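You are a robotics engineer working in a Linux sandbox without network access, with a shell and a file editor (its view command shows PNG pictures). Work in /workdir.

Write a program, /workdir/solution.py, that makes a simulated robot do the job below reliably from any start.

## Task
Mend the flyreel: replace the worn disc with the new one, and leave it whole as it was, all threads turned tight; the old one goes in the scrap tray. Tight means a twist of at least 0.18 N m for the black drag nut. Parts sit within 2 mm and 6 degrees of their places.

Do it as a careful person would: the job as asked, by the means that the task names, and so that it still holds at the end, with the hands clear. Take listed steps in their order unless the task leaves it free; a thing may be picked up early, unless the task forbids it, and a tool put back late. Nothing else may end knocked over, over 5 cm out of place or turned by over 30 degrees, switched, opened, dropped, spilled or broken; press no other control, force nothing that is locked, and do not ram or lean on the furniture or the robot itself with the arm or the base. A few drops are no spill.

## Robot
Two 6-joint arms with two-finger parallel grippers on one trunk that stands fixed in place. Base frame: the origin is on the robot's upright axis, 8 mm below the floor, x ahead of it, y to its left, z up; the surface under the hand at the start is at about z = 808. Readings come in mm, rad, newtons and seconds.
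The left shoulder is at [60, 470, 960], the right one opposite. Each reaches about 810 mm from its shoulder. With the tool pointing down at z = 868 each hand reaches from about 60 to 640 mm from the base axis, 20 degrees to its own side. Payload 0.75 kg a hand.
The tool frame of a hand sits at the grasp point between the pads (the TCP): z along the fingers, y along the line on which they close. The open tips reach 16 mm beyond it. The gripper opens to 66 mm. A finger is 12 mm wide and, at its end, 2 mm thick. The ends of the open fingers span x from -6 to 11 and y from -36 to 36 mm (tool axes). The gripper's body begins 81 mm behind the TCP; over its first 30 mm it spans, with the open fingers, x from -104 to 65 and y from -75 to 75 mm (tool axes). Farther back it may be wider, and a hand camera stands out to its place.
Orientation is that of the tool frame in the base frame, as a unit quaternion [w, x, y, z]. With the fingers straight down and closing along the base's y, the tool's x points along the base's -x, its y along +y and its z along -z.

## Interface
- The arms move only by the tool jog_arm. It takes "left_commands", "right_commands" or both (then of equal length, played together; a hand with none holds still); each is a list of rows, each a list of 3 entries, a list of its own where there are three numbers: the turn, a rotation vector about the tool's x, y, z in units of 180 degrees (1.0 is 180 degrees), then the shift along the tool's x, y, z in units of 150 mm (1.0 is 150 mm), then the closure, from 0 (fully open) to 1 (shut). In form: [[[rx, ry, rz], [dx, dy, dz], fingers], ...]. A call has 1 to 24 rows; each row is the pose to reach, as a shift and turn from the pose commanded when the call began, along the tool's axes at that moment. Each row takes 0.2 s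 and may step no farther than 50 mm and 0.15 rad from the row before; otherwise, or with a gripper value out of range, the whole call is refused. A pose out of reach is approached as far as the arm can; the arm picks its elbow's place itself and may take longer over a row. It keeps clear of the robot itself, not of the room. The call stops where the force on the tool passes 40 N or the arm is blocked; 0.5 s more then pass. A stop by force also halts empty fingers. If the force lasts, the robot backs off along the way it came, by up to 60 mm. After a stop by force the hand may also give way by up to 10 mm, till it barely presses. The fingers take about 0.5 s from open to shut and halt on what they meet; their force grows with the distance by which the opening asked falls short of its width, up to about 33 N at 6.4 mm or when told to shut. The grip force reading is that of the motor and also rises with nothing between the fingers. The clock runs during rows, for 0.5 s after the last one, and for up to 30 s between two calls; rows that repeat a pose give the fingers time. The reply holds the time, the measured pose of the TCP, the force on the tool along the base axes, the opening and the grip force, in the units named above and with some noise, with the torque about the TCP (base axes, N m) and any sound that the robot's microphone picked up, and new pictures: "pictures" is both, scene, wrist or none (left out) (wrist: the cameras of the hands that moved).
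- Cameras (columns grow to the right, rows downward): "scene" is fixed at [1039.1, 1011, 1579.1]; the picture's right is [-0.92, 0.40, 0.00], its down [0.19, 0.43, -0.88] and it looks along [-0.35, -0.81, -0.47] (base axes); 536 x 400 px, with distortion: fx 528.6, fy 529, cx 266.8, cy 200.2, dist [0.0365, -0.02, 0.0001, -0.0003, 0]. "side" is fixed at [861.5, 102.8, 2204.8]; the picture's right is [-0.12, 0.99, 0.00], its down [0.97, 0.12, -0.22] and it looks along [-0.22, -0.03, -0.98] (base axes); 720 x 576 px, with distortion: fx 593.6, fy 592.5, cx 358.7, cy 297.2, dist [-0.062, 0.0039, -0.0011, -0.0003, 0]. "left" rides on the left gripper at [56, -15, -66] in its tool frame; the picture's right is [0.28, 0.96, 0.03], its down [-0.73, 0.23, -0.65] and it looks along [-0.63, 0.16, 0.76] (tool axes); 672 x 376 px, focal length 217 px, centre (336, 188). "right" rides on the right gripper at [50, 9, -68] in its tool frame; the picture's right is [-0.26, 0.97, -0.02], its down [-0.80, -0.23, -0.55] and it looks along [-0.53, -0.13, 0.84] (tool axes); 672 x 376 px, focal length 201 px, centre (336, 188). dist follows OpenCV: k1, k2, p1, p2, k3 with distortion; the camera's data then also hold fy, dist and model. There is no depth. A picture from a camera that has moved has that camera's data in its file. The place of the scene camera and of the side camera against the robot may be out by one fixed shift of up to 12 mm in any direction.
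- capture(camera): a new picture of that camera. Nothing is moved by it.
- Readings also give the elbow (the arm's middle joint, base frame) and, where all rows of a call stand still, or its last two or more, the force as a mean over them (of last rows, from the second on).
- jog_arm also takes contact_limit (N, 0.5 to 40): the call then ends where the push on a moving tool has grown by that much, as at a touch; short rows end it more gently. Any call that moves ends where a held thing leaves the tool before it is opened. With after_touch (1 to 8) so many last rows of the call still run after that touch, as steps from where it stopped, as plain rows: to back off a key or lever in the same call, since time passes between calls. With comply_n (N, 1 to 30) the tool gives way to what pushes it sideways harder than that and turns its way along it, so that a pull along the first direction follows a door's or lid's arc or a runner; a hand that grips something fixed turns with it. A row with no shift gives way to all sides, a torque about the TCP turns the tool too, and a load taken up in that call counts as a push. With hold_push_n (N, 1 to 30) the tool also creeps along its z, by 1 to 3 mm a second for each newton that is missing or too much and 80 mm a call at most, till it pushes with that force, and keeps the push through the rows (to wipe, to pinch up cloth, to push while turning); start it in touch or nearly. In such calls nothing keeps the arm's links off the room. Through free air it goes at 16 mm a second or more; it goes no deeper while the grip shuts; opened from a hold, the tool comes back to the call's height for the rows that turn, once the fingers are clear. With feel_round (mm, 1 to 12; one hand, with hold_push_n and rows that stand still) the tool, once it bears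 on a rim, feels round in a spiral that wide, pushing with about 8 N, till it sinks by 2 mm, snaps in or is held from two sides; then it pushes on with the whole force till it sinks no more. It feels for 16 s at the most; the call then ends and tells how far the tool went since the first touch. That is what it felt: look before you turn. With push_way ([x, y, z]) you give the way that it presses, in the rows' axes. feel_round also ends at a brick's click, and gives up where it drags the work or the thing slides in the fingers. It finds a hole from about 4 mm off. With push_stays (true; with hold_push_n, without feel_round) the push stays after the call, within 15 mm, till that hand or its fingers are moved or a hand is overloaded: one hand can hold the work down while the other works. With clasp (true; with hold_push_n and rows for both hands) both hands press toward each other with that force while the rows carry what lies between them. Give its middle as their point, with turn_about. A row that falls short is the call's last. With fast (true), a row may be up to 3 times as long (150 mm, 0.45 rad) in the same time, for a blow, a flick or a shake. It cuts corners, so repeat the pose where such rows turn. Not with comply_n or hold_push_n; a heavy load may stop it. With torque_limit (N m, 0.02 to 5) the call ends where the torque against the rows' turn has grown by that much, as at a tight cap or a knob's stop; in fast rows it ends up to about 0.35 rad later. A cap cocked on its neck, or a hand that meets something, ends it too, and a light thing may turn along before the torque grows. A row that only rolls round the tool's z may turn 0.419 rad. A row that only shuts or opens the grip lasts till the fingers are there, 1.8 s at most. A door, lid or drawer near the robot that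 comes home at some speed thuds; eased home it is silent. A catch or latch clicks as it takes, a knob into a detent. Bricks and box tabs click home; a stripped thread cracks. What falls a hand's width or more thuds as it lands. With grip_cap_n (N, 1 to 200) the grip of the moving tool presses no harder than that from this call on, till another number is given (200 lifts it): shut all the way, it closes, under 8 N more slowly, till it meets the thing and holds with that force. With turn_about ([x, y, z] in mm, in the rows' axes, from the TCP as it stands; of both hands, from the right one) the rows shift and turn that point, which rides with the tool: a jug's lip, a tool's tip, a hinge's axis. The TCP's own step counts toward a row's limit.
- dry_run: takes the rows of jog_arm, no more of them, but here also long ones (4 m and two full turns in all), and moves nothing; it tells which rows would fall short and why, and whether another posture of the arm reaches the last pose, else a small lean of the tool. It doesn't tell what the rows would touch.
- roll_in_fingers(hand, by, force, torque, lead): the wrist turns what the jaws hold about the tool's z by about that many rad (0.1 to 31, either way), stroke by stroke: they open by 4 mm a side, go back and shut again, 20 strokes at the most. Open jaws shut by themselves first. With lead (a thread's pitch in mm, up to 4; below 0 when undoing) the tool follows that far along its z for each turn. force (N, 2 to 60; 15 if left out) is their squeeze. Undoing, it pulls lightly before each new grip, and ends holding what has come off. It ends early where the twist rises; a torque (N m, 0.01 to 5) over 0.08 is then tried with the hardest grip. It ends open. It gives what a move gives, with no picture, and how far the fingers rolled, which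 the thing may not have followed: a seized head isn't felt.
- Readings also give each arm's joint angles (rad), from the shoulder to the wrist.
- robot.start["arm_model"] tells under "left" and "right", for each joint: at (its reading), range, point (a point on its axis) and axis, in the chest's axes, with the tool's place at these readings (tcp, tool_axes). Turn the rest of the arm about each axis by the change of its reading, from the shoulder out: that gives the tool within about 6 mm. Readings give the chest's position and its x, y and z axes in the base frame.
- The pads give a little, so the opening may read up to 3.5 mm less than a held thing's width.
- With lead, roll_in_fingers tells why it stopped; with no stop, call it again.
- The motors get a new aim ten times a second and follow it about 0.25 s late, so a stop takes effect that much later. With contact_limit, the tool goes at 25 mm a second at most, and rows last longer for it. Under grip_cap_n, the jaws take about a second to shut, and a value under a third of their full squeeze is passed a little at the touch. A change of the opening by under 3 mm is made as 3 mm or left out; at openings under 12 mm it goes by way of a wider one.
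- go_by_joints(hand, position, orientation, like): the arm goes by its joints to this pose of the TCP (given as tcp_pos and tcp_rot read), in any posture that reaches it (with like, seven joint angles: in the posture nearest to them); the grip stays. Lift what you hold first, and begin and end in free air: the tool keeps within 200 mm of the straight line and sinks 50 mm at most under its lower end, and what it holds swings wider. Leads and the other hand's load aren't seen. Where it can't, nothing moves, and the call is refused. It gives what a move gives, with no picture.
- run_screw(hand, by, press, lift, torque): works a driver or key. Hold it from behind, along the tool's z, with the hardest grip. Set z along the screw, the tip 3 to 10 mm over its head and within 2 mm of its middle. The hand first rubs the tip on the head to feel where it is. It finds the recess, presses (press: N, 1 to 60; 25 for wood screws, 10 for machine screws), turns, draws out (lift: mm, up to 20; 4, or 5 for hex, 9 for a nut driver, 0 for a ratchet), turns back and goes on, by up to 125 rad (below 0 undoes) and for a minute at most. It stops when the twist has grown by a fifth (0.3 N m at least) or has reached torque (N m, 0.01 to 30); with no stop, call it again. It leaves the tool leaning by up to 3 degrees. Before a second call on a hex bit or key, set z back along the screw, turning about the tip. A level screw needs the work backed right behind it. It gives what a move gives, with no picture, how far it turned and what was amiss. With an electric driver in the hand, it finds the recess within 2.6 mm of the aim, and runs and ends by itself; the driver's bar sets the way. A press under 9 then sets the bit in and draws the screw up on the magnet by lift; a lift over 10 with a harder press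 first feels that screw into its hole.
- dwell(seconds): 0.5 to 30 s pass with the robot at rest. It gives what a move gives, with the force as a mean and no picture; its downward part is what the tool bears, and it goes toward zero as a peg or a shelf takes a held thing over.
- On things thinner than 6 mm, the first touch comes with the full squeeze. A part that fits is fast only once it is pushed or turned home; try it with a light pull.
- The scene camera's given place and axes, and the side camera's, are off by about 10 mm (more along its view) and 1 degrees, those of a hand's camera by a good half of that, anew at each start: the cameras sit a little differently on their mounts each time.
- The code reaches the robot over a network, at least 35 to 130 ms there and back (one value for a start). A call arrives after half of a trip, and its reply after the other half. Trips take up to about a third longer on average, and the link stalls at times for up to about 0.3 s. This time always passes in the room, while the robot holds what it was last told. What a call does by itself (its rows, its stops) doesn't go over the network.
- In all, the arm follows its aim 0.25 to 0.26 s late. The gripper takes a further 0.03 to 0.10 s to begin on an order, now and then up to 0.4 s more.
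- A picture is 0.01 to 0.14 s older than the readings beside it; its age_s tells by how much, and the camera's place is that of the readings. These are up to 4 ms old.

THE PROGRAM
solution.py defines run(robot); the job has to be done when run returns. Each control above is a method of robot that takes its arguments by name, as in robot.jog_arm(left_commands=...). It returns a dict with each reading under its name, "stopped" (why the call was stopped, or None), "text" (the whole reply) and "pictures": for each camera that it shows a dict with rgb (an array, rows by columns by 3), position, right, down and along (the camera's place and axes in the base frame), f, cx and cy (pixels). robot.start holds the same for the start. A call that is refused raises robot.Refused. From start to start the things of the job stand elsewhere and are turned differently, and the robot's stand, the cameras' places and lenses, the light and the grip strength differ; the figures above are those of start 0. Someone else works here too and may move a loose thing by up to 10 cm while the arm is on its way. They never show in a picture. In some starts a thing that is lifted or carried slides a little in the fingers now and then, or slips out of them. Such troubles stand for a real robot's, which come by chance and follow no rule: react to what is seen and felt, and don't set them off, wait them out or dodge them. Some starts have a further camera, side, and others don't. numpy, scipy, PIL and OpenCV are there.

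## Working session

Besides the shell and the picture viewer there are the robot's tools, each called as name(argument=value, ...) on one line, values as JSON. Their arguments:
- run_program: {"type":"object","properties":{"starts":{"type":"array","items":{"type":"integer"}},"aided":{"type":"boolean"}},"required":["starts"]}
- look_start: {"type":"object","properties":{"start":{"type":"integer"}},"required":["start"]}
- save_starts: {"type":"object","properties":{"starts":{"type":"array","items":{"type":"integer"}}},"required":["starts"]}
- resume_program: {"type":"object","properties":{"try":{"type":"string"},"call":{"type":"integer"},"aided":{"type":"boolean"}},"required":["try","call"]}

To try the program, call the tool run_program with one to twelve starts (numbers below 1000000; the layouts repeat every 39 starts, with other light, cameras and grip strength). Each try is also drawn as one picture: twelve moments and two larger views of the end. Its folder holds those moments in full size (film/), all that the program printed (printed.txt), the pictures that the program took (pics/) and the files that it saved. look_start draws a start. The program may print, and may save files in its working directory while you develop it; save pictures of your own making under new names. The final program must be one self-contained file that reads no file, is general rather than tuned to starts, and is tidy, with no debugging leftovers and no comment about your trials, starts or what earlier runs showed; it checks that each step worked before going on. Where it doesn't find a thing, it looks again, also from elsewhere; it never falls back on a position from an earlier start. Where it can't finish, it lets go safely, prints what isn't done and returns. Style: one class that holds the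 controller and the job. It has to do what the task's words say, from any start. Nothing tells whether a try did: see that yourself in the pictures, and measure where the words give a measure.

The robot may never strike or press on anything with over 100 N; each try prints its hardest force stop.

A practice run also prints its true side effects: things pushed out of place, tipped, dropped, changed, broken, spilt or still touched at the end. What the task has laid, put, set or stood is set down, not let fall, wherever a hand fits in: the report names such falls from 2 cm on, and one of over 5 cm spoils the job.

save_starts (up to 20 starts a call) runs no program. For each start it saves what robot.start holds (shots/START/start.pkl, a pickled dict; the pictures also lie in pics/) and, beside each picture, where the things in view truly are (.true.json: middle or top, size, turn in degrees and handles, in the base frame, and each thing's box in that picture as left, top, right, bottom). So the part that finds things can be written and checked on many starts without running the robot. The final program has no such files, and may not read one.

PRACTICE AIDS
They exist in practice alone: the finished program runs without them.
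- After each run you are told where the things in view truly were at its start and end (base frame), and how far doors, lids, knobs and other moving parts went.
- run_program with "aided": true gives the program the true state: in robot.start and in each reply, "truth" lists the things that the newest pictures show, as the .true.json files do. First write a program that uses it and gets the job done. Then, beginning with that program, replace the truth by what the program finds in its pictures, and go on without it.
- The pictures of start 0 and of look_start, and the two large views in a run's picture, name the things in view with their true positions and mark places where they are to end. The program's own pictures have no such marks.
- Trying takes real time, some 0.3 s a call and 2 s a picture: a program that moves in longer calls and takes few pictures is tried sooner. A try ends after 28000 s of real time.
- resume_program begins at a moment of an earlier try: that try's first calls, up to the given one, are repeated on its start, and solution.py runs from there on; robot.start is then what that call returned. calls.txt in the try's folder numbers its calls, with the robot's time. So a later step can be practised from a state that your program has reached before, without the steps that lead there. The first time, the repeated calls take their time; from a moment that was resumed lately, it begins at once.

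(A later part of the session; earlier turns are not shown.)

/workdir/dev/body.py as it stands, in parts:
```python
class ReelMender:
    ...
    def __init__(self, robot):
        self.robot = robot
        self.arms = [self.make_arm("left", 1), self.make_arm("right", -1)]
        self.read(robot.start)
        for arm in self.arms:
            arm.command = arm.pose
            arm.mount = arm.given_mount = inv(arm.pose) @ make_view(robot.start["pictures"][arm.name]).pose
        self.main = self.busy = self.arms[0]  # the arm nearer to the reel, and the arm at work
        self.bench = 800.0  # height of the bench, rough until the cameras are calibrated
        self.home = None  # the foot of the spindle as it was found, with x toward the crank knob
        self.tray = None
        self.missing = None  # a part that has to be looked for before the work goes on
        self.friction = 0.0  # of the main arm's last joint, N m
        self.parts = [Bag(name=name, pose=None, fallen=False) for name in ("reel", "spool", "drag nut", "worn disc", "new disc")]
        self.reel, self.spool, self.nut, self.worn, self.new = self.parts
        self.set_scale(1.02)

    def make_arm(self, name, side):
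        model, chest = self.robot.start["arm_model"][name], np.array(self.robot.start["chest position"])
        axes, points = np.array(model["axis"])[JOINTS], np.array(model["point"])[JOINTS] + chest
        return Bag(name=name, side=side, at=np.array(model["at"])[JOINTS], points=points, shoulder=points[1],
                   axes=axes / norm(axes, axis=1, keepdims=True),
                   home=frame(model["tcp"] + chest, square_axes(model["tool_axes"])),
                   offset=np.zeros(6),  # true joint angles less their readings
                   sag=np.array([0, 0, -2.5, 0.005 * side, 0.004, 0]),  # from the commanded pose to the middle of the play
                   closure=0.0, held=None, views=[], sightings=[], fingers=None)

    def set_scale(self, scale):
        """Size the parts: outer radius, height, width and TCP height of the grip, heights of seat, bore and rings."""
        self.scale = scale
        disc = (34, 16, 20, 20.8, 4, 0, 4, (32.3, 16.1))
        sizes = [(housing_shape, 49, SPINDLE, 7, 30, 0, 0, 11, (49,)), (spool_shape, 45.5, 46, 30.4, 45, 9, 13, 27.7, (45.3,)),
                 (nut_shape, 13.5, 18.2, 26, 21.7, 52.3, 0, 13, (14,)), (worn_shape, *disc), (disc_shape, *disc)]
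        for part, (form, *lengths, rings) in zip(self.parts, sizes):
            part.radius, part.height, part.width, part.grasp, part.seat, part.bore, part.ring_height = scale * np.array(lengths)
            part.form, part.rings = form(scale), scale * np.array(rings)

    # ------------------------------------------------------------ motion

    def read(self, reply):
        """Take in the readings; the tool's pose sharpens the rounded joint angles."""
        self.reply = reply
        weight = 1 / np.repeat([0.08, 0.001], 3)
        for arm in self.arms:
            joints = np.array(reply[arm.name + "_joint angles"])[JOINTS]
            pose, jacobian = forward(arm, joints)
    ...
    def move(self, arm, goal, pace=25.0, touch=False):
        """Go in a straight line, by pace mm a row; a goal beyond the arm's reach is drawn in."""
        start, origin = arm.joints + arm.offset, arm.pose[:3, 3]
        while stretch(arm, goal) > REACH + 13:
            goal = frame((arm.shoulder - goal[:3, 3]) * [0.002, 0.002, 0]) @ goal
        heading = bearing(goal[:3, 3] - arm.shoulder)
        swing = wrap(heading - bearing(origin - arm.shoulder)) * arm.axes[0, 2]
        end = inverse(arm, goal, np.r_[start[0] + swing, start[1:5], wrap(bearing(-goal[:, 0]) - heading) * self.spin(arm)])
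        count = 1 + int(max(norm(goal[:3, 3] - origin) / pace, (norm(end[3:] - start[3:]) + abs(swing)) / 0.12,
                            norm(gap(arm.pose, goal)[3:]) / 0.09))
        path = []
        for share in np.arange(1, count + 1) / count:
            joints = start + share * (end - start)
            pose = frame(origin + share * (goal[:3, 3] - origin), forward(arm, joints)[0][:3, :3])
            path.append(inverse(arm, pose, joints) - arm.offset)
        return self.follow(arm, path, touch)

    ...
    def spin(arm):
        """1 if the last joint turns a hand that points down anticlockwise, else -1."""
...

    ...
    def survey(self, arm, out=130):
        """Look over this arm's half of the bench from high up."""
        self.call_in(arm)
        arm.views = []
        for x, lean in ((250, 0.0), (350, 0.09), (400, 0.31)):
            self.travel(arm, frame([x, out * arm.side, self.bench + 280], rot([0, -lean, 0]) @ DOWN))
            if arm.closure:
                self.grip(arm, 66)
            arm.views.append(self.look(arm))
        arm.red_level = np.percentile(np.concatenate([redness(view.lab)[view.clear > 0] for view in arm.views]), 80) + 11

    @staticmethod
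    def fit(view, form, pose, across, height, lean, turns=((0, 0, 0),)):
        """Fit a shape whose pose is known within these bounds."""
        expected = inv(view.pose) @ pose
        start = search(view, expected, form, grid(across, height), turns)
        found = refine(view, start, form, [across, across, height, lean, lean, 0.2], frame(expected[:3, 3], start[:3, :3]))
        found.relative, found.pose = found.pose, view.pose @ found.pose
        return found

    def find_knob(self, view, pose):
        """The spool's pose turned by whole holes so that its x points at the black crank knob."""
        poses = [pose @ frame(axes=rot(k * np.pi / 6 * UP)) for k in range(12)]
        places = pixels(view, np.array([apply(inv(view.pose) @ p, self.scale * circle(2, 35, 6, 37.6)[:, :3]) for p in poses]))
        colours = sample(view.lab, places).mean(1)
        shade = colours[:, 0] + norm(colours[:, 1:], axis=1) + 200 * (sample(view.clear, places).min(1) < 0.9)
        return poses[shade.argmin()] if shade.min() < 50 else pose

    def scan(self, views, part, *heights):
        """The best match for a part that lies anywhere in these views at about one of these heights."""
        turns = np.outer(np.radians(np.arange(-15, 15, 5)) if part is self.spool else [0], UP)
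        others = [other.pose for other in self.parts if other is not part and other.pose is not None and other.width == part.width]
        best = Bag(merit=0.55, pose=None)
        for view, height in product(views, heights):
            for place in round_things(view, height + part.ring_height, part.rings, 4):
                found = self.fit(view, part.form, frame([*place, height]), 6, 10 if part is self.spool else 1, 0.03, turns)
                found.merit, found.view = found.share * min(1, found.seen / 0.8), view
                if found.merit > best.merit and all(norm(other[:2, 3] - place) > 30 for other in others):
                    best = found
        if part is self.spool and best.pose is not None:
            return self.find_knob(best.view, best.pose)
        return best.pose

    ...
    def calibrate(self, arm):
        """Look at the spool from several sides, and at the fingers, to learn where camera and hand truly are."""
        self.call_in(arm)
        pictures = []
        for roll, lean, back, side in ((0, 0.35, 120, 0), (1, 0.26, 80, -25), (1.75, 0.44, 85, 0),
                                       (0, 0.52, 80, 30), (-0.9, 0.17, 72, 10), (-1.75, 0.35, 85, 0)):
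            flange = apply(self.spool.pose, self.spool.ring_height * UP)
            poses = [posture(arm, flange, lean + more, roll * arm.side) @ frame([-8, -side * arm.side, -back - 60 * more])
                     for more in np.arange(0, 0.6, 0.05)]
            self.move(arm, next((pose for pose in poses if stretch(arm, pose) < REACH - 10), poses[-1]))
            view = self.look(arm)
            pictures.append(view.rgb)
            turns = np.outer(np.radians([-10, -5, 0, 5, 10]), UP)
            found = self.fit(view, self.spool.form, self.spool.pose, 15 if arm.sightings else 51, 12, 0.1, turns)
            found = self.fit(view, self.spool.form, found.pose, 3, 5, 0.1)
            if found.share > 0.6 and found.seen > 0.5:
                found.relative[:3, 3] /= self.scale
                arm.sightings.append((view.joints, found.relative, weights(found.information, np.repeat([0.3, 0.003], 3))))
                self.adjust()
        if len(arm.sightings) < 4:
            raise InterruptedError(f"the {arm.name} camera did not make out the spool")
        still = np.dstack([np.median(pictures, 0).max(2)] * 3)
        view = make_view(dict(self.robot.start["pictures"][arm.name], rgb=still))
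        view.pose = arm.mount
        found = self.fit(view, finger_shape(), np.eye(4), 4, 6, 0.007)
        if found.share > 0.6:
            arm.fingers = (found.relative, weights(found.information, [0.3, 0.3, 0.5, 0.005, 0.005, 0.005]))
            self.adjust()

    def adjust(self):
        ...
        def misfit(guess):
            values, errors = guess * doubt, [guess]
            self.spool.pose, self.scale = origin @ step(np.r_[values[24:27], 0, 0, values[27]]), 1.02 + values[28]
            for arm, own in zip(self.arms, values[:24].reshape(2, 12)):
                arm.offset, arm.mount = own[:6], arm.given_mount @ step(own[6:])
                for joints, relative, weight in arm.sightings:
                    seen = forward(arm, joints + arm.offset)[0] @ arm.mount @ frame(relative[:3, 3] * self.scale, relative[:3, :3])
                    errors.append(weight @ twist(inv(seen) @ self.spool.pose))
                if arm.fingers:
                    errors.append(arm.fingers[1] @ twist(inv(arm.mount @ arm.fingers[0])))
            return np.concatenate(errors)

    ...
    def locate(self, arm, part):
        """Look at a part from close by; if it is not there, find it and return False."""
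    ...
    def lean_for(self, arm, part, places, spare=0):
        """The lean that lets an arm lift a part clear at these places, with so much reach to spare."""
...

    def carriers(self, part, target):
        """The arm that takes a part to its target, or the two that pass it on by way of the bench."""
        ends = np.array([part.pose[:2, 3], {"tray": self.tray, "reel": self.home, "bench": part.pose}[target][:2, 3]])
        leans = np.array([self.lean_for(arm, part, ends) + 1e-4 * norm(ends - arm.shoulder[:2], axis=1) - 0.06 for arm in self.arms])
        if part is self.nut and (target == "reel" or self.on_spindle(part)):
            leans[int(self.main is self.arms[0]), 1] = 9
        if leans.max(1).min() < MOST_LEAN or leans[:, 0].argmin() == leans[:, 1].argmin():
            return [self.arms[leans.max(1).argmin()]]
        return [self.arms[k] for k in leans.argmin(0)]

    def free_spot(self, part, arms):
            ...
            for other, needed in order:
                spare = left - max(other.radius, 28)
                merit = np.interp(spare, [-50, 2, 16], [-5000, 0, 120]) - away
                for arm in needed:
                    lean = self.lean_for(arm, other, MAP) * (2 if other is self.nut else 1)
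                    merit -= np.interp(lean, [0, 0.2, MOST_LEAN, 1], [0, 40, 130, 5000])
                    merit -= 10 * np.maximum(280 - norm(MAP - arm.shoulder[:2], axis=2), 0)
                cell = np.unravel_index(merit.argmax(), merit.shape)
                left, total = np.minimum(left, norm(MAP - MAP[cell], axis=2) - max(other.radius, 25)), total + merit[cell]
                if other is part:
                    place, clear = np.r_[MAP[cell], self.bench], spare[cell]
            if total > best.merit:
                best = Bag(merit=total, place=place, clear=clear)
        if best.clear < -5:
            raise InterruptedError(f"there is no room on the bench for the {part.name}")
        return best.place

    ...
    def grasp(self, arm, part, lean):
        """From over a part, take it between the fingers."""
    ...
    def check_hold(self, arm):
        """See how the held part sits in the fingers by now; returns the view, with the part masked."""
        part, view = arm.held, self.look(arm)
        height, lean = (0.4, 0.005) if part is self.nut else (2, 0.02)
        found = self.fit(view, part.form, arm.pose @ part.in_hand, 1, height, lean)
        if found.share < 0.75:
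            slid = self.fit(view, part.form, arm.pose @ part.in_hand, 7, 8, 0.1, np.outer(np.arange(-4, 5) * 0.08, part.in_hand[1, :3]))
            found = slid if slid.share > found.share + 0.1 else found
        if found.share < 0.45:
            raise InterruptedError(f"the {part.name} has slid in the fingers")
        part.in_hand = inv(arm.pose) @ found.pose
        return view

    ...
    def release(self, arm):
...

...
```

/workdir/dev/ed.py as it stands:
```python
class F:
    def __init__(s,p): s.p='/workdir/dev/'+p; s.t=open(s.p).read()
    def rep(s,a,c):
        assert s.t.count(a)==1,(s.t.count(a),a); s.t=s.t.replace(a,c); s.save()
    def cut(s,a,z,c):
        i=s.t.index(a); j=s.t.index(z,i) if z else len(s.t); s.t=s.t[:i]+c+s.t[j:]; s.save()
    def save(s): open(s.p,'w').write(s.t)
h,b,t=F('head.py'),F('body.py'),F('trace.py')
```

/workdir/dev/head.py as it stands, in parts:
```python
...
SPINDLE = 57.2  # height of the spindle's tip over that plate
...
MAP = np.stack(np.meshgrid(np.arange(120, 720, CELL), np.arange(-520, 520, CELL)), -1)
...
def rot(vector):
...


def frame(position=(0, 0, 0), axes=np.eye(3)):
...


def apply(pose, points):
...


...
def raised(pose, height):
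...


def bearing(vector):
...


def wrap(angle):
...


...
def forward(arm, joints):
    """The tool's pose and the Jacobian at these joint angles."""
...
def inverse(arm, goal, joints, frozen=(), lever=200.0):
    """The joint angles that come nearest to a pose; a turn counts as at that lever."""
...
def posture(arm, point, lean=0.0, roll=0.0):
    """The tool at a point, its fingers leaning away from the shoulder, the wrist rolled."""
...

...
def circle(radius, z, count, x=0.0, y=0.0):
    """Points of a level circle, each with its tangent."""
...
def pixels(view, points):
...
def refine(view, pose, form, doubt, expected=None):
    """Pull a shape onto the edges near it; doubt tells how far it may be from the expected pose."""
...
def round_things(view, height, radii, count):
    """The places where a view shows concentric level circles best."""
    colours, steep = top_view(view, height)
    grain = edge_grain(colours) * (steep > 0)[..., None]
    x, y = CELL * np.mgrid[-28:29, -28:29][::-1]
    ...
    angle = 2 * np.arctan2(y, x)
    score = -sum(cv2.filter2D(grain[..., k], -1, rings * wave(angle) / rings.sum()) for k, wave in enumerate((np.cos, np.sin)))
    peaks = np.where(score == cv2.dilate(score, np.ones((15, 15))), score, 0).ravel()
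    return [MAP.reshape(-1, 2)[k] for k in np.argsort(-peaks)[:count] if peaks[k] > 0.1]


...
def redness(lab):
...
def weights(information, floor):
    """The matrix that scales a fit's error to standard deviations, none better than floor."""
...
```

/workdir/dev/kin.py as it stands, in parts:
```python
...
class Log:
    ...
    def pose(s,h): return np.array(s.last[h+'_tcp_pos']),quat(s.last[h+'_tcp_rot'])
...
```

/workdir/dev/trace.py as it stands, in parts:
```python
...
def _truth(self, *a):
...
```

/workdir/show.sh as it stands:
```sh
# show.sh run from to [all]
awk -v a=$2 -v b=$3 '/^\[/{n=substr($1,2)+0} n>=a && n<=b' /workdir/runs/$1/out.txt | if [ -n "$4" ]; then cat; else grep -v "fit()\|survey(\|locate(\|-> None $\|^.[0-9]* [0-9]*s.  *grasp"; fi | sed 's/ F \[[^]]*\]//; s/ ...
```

```bash
cd /workdir/dev; python - <<'E'
from ed import *
h.rep("""    score = -sum(cv2.filter2D(grain[..., k], -1, rings * wave(angle) / rings.sum()) for k, wave in enumerate((np.cos, np.sin)))
""","""    kernels = -rings / rings.sum() * [np.cos(angle), np.sin(angle)]
    score = sum(cv2.filter2D(grain[..., k], -1, kernel) for k, kernel in enumerate(kernels))
""")
b.rep("""        self.parts = [Bag(name=name, pose=None, fallen=False) for name in ("reel", "spool", "drag nut", "worn disc", "new disc")]
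""","""        names = ("reel", "spool", "drag nut", "worn disc", "new disc")
        self.parts = [Bag(name=name, pose=None, fallen=False) for name in names]
""")
b.rep("  # from the commanded pose to the middle of the play","  # where it rests, less its command")
b.cut("    def set_scale(self, scale):","    # ------------------------------------------------------------ motion",'''    def set_scale(self, scale):
        """Size the parts: outline, grip (width, TCP height), seat on the spindle, start of the bore, plainest rings."""
        self.scale = scale
        lengths = ("radius", "height", "width", "grasp", "seat", "bore", "ring_height", "rings")
        sizes = [(housing_shape, 49, SPINDLE, 7, 30, 0, 0, 11, [49]),
                 (spool_shape, 45.5, 46, 30.4, 45, 9, 13, 27.7, [45.3]),
                 (nut_shape, 13.5, 18.2, 26, 21.7, 52.3, 0, 13, [14]),
                 (worn_shape, 34, 16, 20, 20.8, 4, 0, 4, [32.3, 16.1]),
                 (disc_shape, 34, 16, 20, 20.8, 4, 0, 4, [32.3, 16.1])]
        for part, (form, *values) in zip(self.parts, sizes):
            part.form = form(scale)
            for length, value in zip(lengths, values):
                setattr(part, length, scale * np.array(value))

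''')
b.rep("""        end = inverse(arm, goal, np.r_[start[0] + swing, start[1:5], wrap(bearing(-goal[:, 0]) - heading) * self.spin(arm)])
""","""        roll = wrap(bearing(-goal[:, 0]) - heading) * self.spin(arm)
        end = inverse(arm, goal, np.r_[start[0] + swing, start[1:5], roll])
""")
b.rep("""        arm.red_level = np.percentile(np.concatenate([redness(view.lab)[view.clear > 0] for view in arm.views]), 80) + 11
""","""        shades = np.concatenate([redness(view.lab)[view.clear > 0] for view in arm.views])
        arm.red_level = np.percentile(shades, 80) + 11
""")
b.rep("""        found = refine(view, start, form, [across, across, height, lean, lean, 0.2], frame(expected[:3, 3], start[:3, :3]))
""","""        doubt = [across, across, height, lean, lean, 0.2]
        found = refine(view, start, form, doubt, frame(expected[:3, 3], start[:3, :3]))
""")
b.rep("""        places = pixels(view, np.array([apply(inv(view.pose) @ p, self.scale * circle(2, 35, 6, 37.6)[:, :3]) for p in poses]))
""","""        knob = self.scale * circle(2, 35, 6, 37.6)[:, :3]
        places = pixels(view, np.array([apply(inv(view.pose) @ turned, knob) for turned in poses]))
""")
b.rep("""        others = [other.pose for other in self.parts if other is not part and other.pose is not None and other.width == part.width]
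""","""        doubt = 10 if part is self.spool else 1
        twins = [other.pose for other in self.parts
                 if other is not part and other.pose is not None and other.width == part.width]
""")
b.rep("6, 10 if part is self.spool else 1, 0.03, turns)","6, doubt, 0.03, turns)")
b.rep("all(norm(other[:2, 3] - place) > 30 for other in others)","all(norm(twin[:2, 3] - place) > 30 for twin in twins)")
b.rep("""            poses = [posture(arm, flange, lean + more, roll * arm.side) @ frame([-8, -side * arm.side, -back - 60 * more])
                     for more in np.arange(0, 0.6, 0.05)]
""","""            poses = [posture(arm, flange, lean + more, roll * arm.side)
                     @ frame([-8, -side * arm.side, -back - 60 * more]) for more in np.arange(0, 0.6, 0.05)]
""")
b.rep("""                arm.sightings.append((view.joints, found.relative, weights(found.information, np.repeat([0.3, 0.003], 3))))
""","""                weight = weights(found.information, np.repeat([0.3, 0.003], 3))
                arm.sightings.append((view.joints, found.relative, weight))
""")
b.rep("""                    seen = forward(arm, joints + arm.offset)[0] @ arm.mount @ frame(relative[:3, 3] * self.scale, relative[:3, :3])
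""","""                    camera = forward(arm, joints + arm.offset)[0] @ arm.mount
                    seen = camera @ frame(relative[:3, 3] * self.scale, relative[:3, :3])
""")
b.rep("""        leans = np.array([self.lean_for(arm, part, ends) + 1e-4 * norm(ends - arm.shoulder[:2], axis=1) - 0.06 for arm in self.arms])
""","""        leans = np.array([self.lean_for(arm, part, ends) + 1e-4 * (norm(ends - arm.shoulder[:2], axis=1) - 600)
                          for arm in self.arms])
""")
b.rep("""                left, total = np.minimum(left, norm(MAP - MAP[cell], axis=2) - max(other.radius, 25)), total + merit[cell]
""","""                left = np.minimum(left, norm(MAP - MAP[cell], axis=2) - max(other.radius, 25))
                total += merit[cell]
""")
b.rep("""            slid = self.fit(view, part.form, arm.pose @ part.in_hand, 7, 8, 0.1, np.outer(np.arange(-4, 5) * 0.08, part.in_hand[1, :3]))
""","""            swings = np.outer(np.arange(-4, 5) * 0.08, part.in_hand[1, :3])
            slid = self.fit(view, part.form, arm.pose @ part.in_hand, 7, 8, 0.1, swings)
""")
E
cd ..; cat mk.sh dev/resume.py; cat dev/exp.py | head -40; grep -n "grasp(.*drag nut\|grasp(.*spool.*->" runs/035_start10{01,04,13,19,25}/out.txt | grep -- "->" | cut -c1-140
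```

```text
cd /workdir
case "$1" in
final) cat dev/head.py dev/body.py > solution.py;;
exp) cat dev/head.py dev/body.py dev/trace.py dev/resume.py dev/exp.py > solution.py;;
*) cat dev/head.py dev/body.py dev/trace.py > solution.py;;
esac
python -c "import solution"

# ======== resume harness: replays the log's first calls through get_bearings, then goes live
class _Replay:
    def __init__(s, log, Refused): s.log = log; s.start = {k: v for k, v in log[0][2].items() if k != 'truth'}; s.n = 0; s.Refused = Refused
    def __getattr__(s, name):
        def f(**k):
            while True:
                s.n += 1
                n, kk, r = s.log[s.n]
                if n == name and kk.get('camera') != 'side': break
                if name != 'capture' and kk.get('camera') != 'side':
                    s.n -= 1; return next(x[2] for x in s.log[s.n::-1] if x[0] != 'capture')
            return dict(r, pictures={c: dict(p, rgb=cv2.imdecode(p['rgb'], 1)) for c, p in r['pictures'].items()})
        return f
def run(robot):
    out = _sys.stdout; _sys.stdout = open('/dev/null', 'w')
    log = _pickle.load(open('/workdir/runs/%s/log.pkl' % RUN, 'rb'))
    m = ReelMender(_Replay(log, robot.Refused)); m.get_bearings()
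    _sys.stdout = open('out.txt', 'w', buffering=1); m.robot = robot = _Rec(robot); robot.log = log[:CALL + 1]; robot.n = CALL
    m.read(next(x[2] for x in log[CALL::-1] if x[0] != 'capture'))
    for a in m.arms:
        a.closure = next(x[1][a.name + '_commands'][-1][2] for x in log[CALL::-1] if a.name + '_commands' in x[1])
    m.busy = m.main
    try: experiment(m, m.main)
    except Exception: _tb.print_exc(file=_sys.stdout); print('CRASH', file=out)
    finally: _pickle.dump(robot.log, open('log.pkl', 'wb'))
def say(m, a, t=''): print(t, a.pose[:3, 3], 'q6 %.2f w %.1f' % (m.wrist(a), a.width), 'F', m.reply[a.name + '_ft_force'], 'Tz', m.reply[a.name + '_ft_torque'][2])
RUN, CALL = '027_start0', 514
def experiment(m, a):
    m.nut.pose = raised(m.home, 48.4)
    m.tighten()
    m.reach_nut(); m.grip_nut(1.0); _truth(m)
    for k in range(8):
        f = m.nudge(-0.03); say(m, a); _truth(m)
        if f > 0.29: break
    m.grip(a, 40); m.grip_nut(-1.0); _truth(m)
    for k in range(7):
        f = m.nudge(0.15 if k else 0.05); say(m, a); _truth(m)
runs/035_start1001/out.txt:119:[174]  grasp(left, spool, 0.06) -> None w 28.6 in hand [ 4.4  0.2 44.6]
runs/035_start1001/out.txt:176:[275]  grasp(left, spool, 0.06) -> None w 28.6 in hand [ 2.8 -0.1 43.9]
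runs/035_start1001/out.txt:200:[308]  grasp(left, drag nut, 0.00) -> None w 24.6 in hand [ 0.2  0.4 19.8]
runs/035_start1004/out.txt:117:[172]  grasp(left, spool, 0.00) -> None w 31.1 in hand [ 0.5 -0.3 47.6]
runs/035_start1004/out.txt:189:[298]  grasp(left, spool, 0.00) -> None w 30.7 in hand [-0.   0.3 47. ]
runs/035_start1004/out.txt:213:[329]  grasp(left, drag nut, 0.00) -> None w 26.6 in hand [-0.6 -0.3 23.3]
runs/035_start1013/out.txt:108:[175]  grasp(right, spool, 0.22) -> None w 29.4 in hand [ 7.1  0.1 43.9]
runs/035_start1013/out.txt:165:[278]  grasp(right, spool, 0.22) -> None w 29.2 in hand [ 7.9  0.5 44.5]
runs/035_start1013/out.txt:189:[311]  grasp(right, drag nut, 0.01) -> None w 25.5 in hand [-0.8 -0.2 23.4]
runs/035_start1019/out.txt:112:[167]  grasp(right, spool, 0.02) -> None w 30.0 in hand [ 0.8  0.1 45.6]
runs/035_start1019/out.txt:169:[277]  grasp(right, spool, 0.03) -> None w 30.0 in hand [ 1.  -0.2 45.8]
runs/035_start1019/out.txt:193:[308]  grasp(right, drag nut, 0.00) -> None w 25.7 in hand [-0.9 -0.3 21.4]
runs/035_start1025/out.txt:120:[200]  grasp(right, spool, 0.23) -> None w 30.6 in hand [10.2 -0.1 46.6]
runs/035_start1025/out.txt:177:[303]  grasp(right, spool, 0.23) -> None w 30.6 in hand [ 8.2  0.4 46.1]
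runs/035_start1025/out.txt:201:[336]  grasp(right, drag nut, 0.02) -> None w 26.2 in hand [ 0.1 -0.  22.1]
```

```bash
cd /workdir; sh show.sh 035_start1019 290 309 all | cut -c1-150; cat > dev/exp.py <<'E'
RUN, CALL = '035_start1019', 298
def experiment(m, a):
    m.new.pose = raised(m.home, 4); m.worn.pose = raised(m.tray, 4)
    m.nut.pose = frame([300, -40, m.bench])
    for k in range(8):
        if not (m.locate(a, m.nut) or m.locate(a, m.nut)): break
        m.grasp(a, m.nut, 0)
        m.move(a, raised(a.pose, 30 + 3 * k) @ frame(axes=rot([0.02 * k, 0.04 * k, 0])))
        m.release(a); m.nut.pose[2, 3] = m.bench
        m.robot.dwell(seconds=1.5); _truth(m)
E
sh mk.sh exp
```

```text
[292] fit() -> share 0.93 seen 0.97 [405.7 -43.8 809.2] tilt 0.2 
[292 362s] turn_spool()
[292 362s] locate(right, spool)
[294] fit() -> share 0.92 seen 0.97 [405.4 -43.9 809.3] tilt 0.1 
 TRUE new 403,-48,810 y-97 t0; spool 403,-48,830 y4 t0; nut 298,-67,801 y70 t0; worn 389,108,804 y-168 t0; frame 410,-47,827 y-175 t0; tray 390,108,80
[294] turn_spool() -> None 
[295 363s] carry(drag nut, reel)
[297] fit() -> share 0.92 seen 0.97 [405.6 -44.1 808.8] tilt 0.1 
[297] sight_reel(.) -> None [-0.9 -0.2 -0.4] tcp 905.4 tilt 0.1
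[297 364s] locate(right, drag nut)
[300] fit() -> share 1.00 seen 1.00 [300.2 -63.5 793.6] tilt 0.0 
[300 367s] grasp(right, drag nut, 0.00)
[303] fit() -> share 1.00 seen 1.00 [299.9 -63.8 793.6] tilt 0.0 
[308] fit() -> share 0.94 seen 0.48 [300. -63.1 793.6] tilt 0.0 
[308] grasp(right, drag nut, 0.00) -> None w 25.7 in hand [-0.9 -0.3 21.4]
[308 373s] thread_on(right)
```

resume_program(try="035_start1019", call=298, aided=true)

```text
start 1019: the program ran to its end; ended at 466 s after 104 calls; force stops 0; side effects: the hand isn't clear of fly nut; picture: runs/036_start1019/film.png
truly, at the start (base frame, mm): new disc middle [338.0, -295.0, 800.0], turned -115.0 degrees; gold fly spool middle [404.0, -47.0, 830.0], turned 4.0 degrees; black drag nut middle [404.0, -47.0, 857.0], turned 72.0 degrees; scrap tray top [390.0, 108.0, 796.0], turned -84.0 degrees; scrap tray middle [390.0, 108.0, 803.0], turned -84.0 degrees; fly reel frame middle [411.0, -47.0, 827.0], turned -176.0 degrees; pliers middle [578.0, 57.0, 799.0], turned -68.0 degrees; reel clicker button middle [675.0, -77.0, 1011.0], slid to -0.0 (shut 0.0, open 12.0); sponge middle [598.0, -94.0, 809.0]; marker pen middle [516.0, -452.0, 801.0], turned -68.0 degrees; star reel clamp middle [758.0, 19.0, 900.0], turned to 0.0 degrees (shut 0.0, open 90.0)
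truly, at the end (base frame, mm): gold fly spool middle [403.0, -48.0, 830.0], turned 4.0 degrees; black drag nut middle [296.0, -121.0, 801.0], turned -75.0 degrees; worn disc middle [389.0, 108.0, 804.0], turned -168.0 degrees; scrap tray top [390.0, 108.0, 796.0], turned -84.0 degrees; fly reel frame middle [410.0, -47.0, 827.0], turned -175.0 degrees; scrap tray middle [390.0, 108.0, 803.0], turned -84.0 degrees; sponge middle [598.0, -94.0, 809.0]; pliers middle [578.0, 57.0, 799.0], turned -68.0 degrees; marker pen middle [516.0, -452.0, 801.0], turned -68.0 degrees; reel clicker button middle [675.0, -77.0, 1011.0], slid to -0.0 (shut 0.0, open 12.0)
truly, parts that move: reel clicker button slides from 0 (shut) to 12 (open) mm: -0 at the start, -0 to -0 on the way, -0 at the end; star reel clamp turns from 0 (shut) to 90 (open) degrees: 0 at the start, 0 to 0 on the way, 0 at the end; reel spool turns from 0 (shut) to 360 (open) degrees: 0 at the start, 0 to 0 on the way, 0 at the end; wing reel clamp turns from 0 (shut) to 90 (open) degrees: 0 at the start, 0 to 0 on the way, 0 at the end; drive motor slides from 0 (shut) to 30 (open) mm: 0 at the start, 0 to 0 on the way, 0 at the end; driver trigger slides from 0 (shut) to 7 (open) mm: -0 at the start, -0 to -0 on the way, -0 at the end; power switch turns from 0 (shut) to 48 (open) degrees: -0 at the start, -0 to -0 on the way, -0 at the end; take-up switch turns from 0 (shut) to 48 (open) degrees: -0 at the start, -0 to -0 on the way, -0 at the end
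CRASH
```

```bash
cd /workdir; d=$(ls -d runs/036*); grep -v "fit()" $d/out.txt | sed -e 's/new [^;]*; spool [^;]*;//' -e 's/; worn.*//' | cut -c1-150 | tail -50; sh mk.sh final
```

```text
[298 366s] locate(right, drag nut)
[299] ## jog_arm None ["right hand out of reach, approached as far as the arm can: row 4 (row 4: the arm would meet the robot's body; short by 32.0 mm
[300 374s]  look_around(right, [300.  -40.  794.1])
[301] ## jog_arm None ["right hand out of reach, approached as far as the arm can: row 1 (row 1: the arm would meet the robot's body; short by 30.0 mm
[302] ## jog_arm None ["right hand out of reach, approached as far as the arm can: row 1 (row 1: the arm would meet the robot's body; short by 19.0 mm
[303] ## jog_arm None ["right hand out of reach, approached as far as the arm can: row 1 (row 1: the arm would meet the robot's body; short by 20.0 mm
[310]  scan(.., drag nut, 794.07, 794.07) -> [299.9 -63.9 795.1] 
[310 385s] locate(right, drag nut)
[312 387s] grasp(right, drag nut, 0)
[344] grasp(right, drag nut, 0) -> None w 25.7 in hand [-2.  -0.3 19.4]
      TRUE  nut 297,-70,801 y66 t0
[349 418s] locate(right, drag nut)
[355 425s] grasp(right, drag nut, 0)
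[363] grasp(right, drag nut, 0) -> None w 25.9 in hand [-0.9 -0.3 20.4]
      TRUE  nut 296,-63,801 y71 t0
[368 434s] locate(right, drag nut)
[372 439s] grasp(right, drag nut, 0)
[380] grasp(right, drag nut, 0) -> None w 25.7 in hand [-1.8 -0.2 21.3]
      TRUE  nut 296,-121,801 y-75 t180
[385 448s] locate(right, drag nut)
[389 453s]  look_around(right, [299.5 -62.8 794.1])
[396]  scan(.., drag nut, 794.07, 794.07) -> [ 298.5 -117.1  794.1] 
[396 462s] locate(right, drag nut)
[398 463s] grasp(right, drag nut, 0)
[401] grasp(right, drag nut, 0) !!! InterruptedError('the drag nut is no longer under the hand')
      TRUE  nut 296,-121,801 y-75 t180
Traceback (most recent call last):
  File "solution.py", line 1321, in run
    try: experiment(m, m.main)
         ~~~~~~~~~~^^^^^^^^^^^
  File "solution.py", line 1331, in experiment
    m.grasp(a, m.nut, 0)
    ~~~~~~~^^^^^^^^^^^^^
  File "solution.py", line 1250, in g
    try: r = f(*a, **k) if static else f(self, *a, **k)
                                       ~^^^^^^^^^^^^^^^
  File "solution.py", line 871, in grasp
    raise InterruptedError(f"the {part.name} is no longer under the hand")
InterruptedError: the drag nut is no longer under the hand
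```

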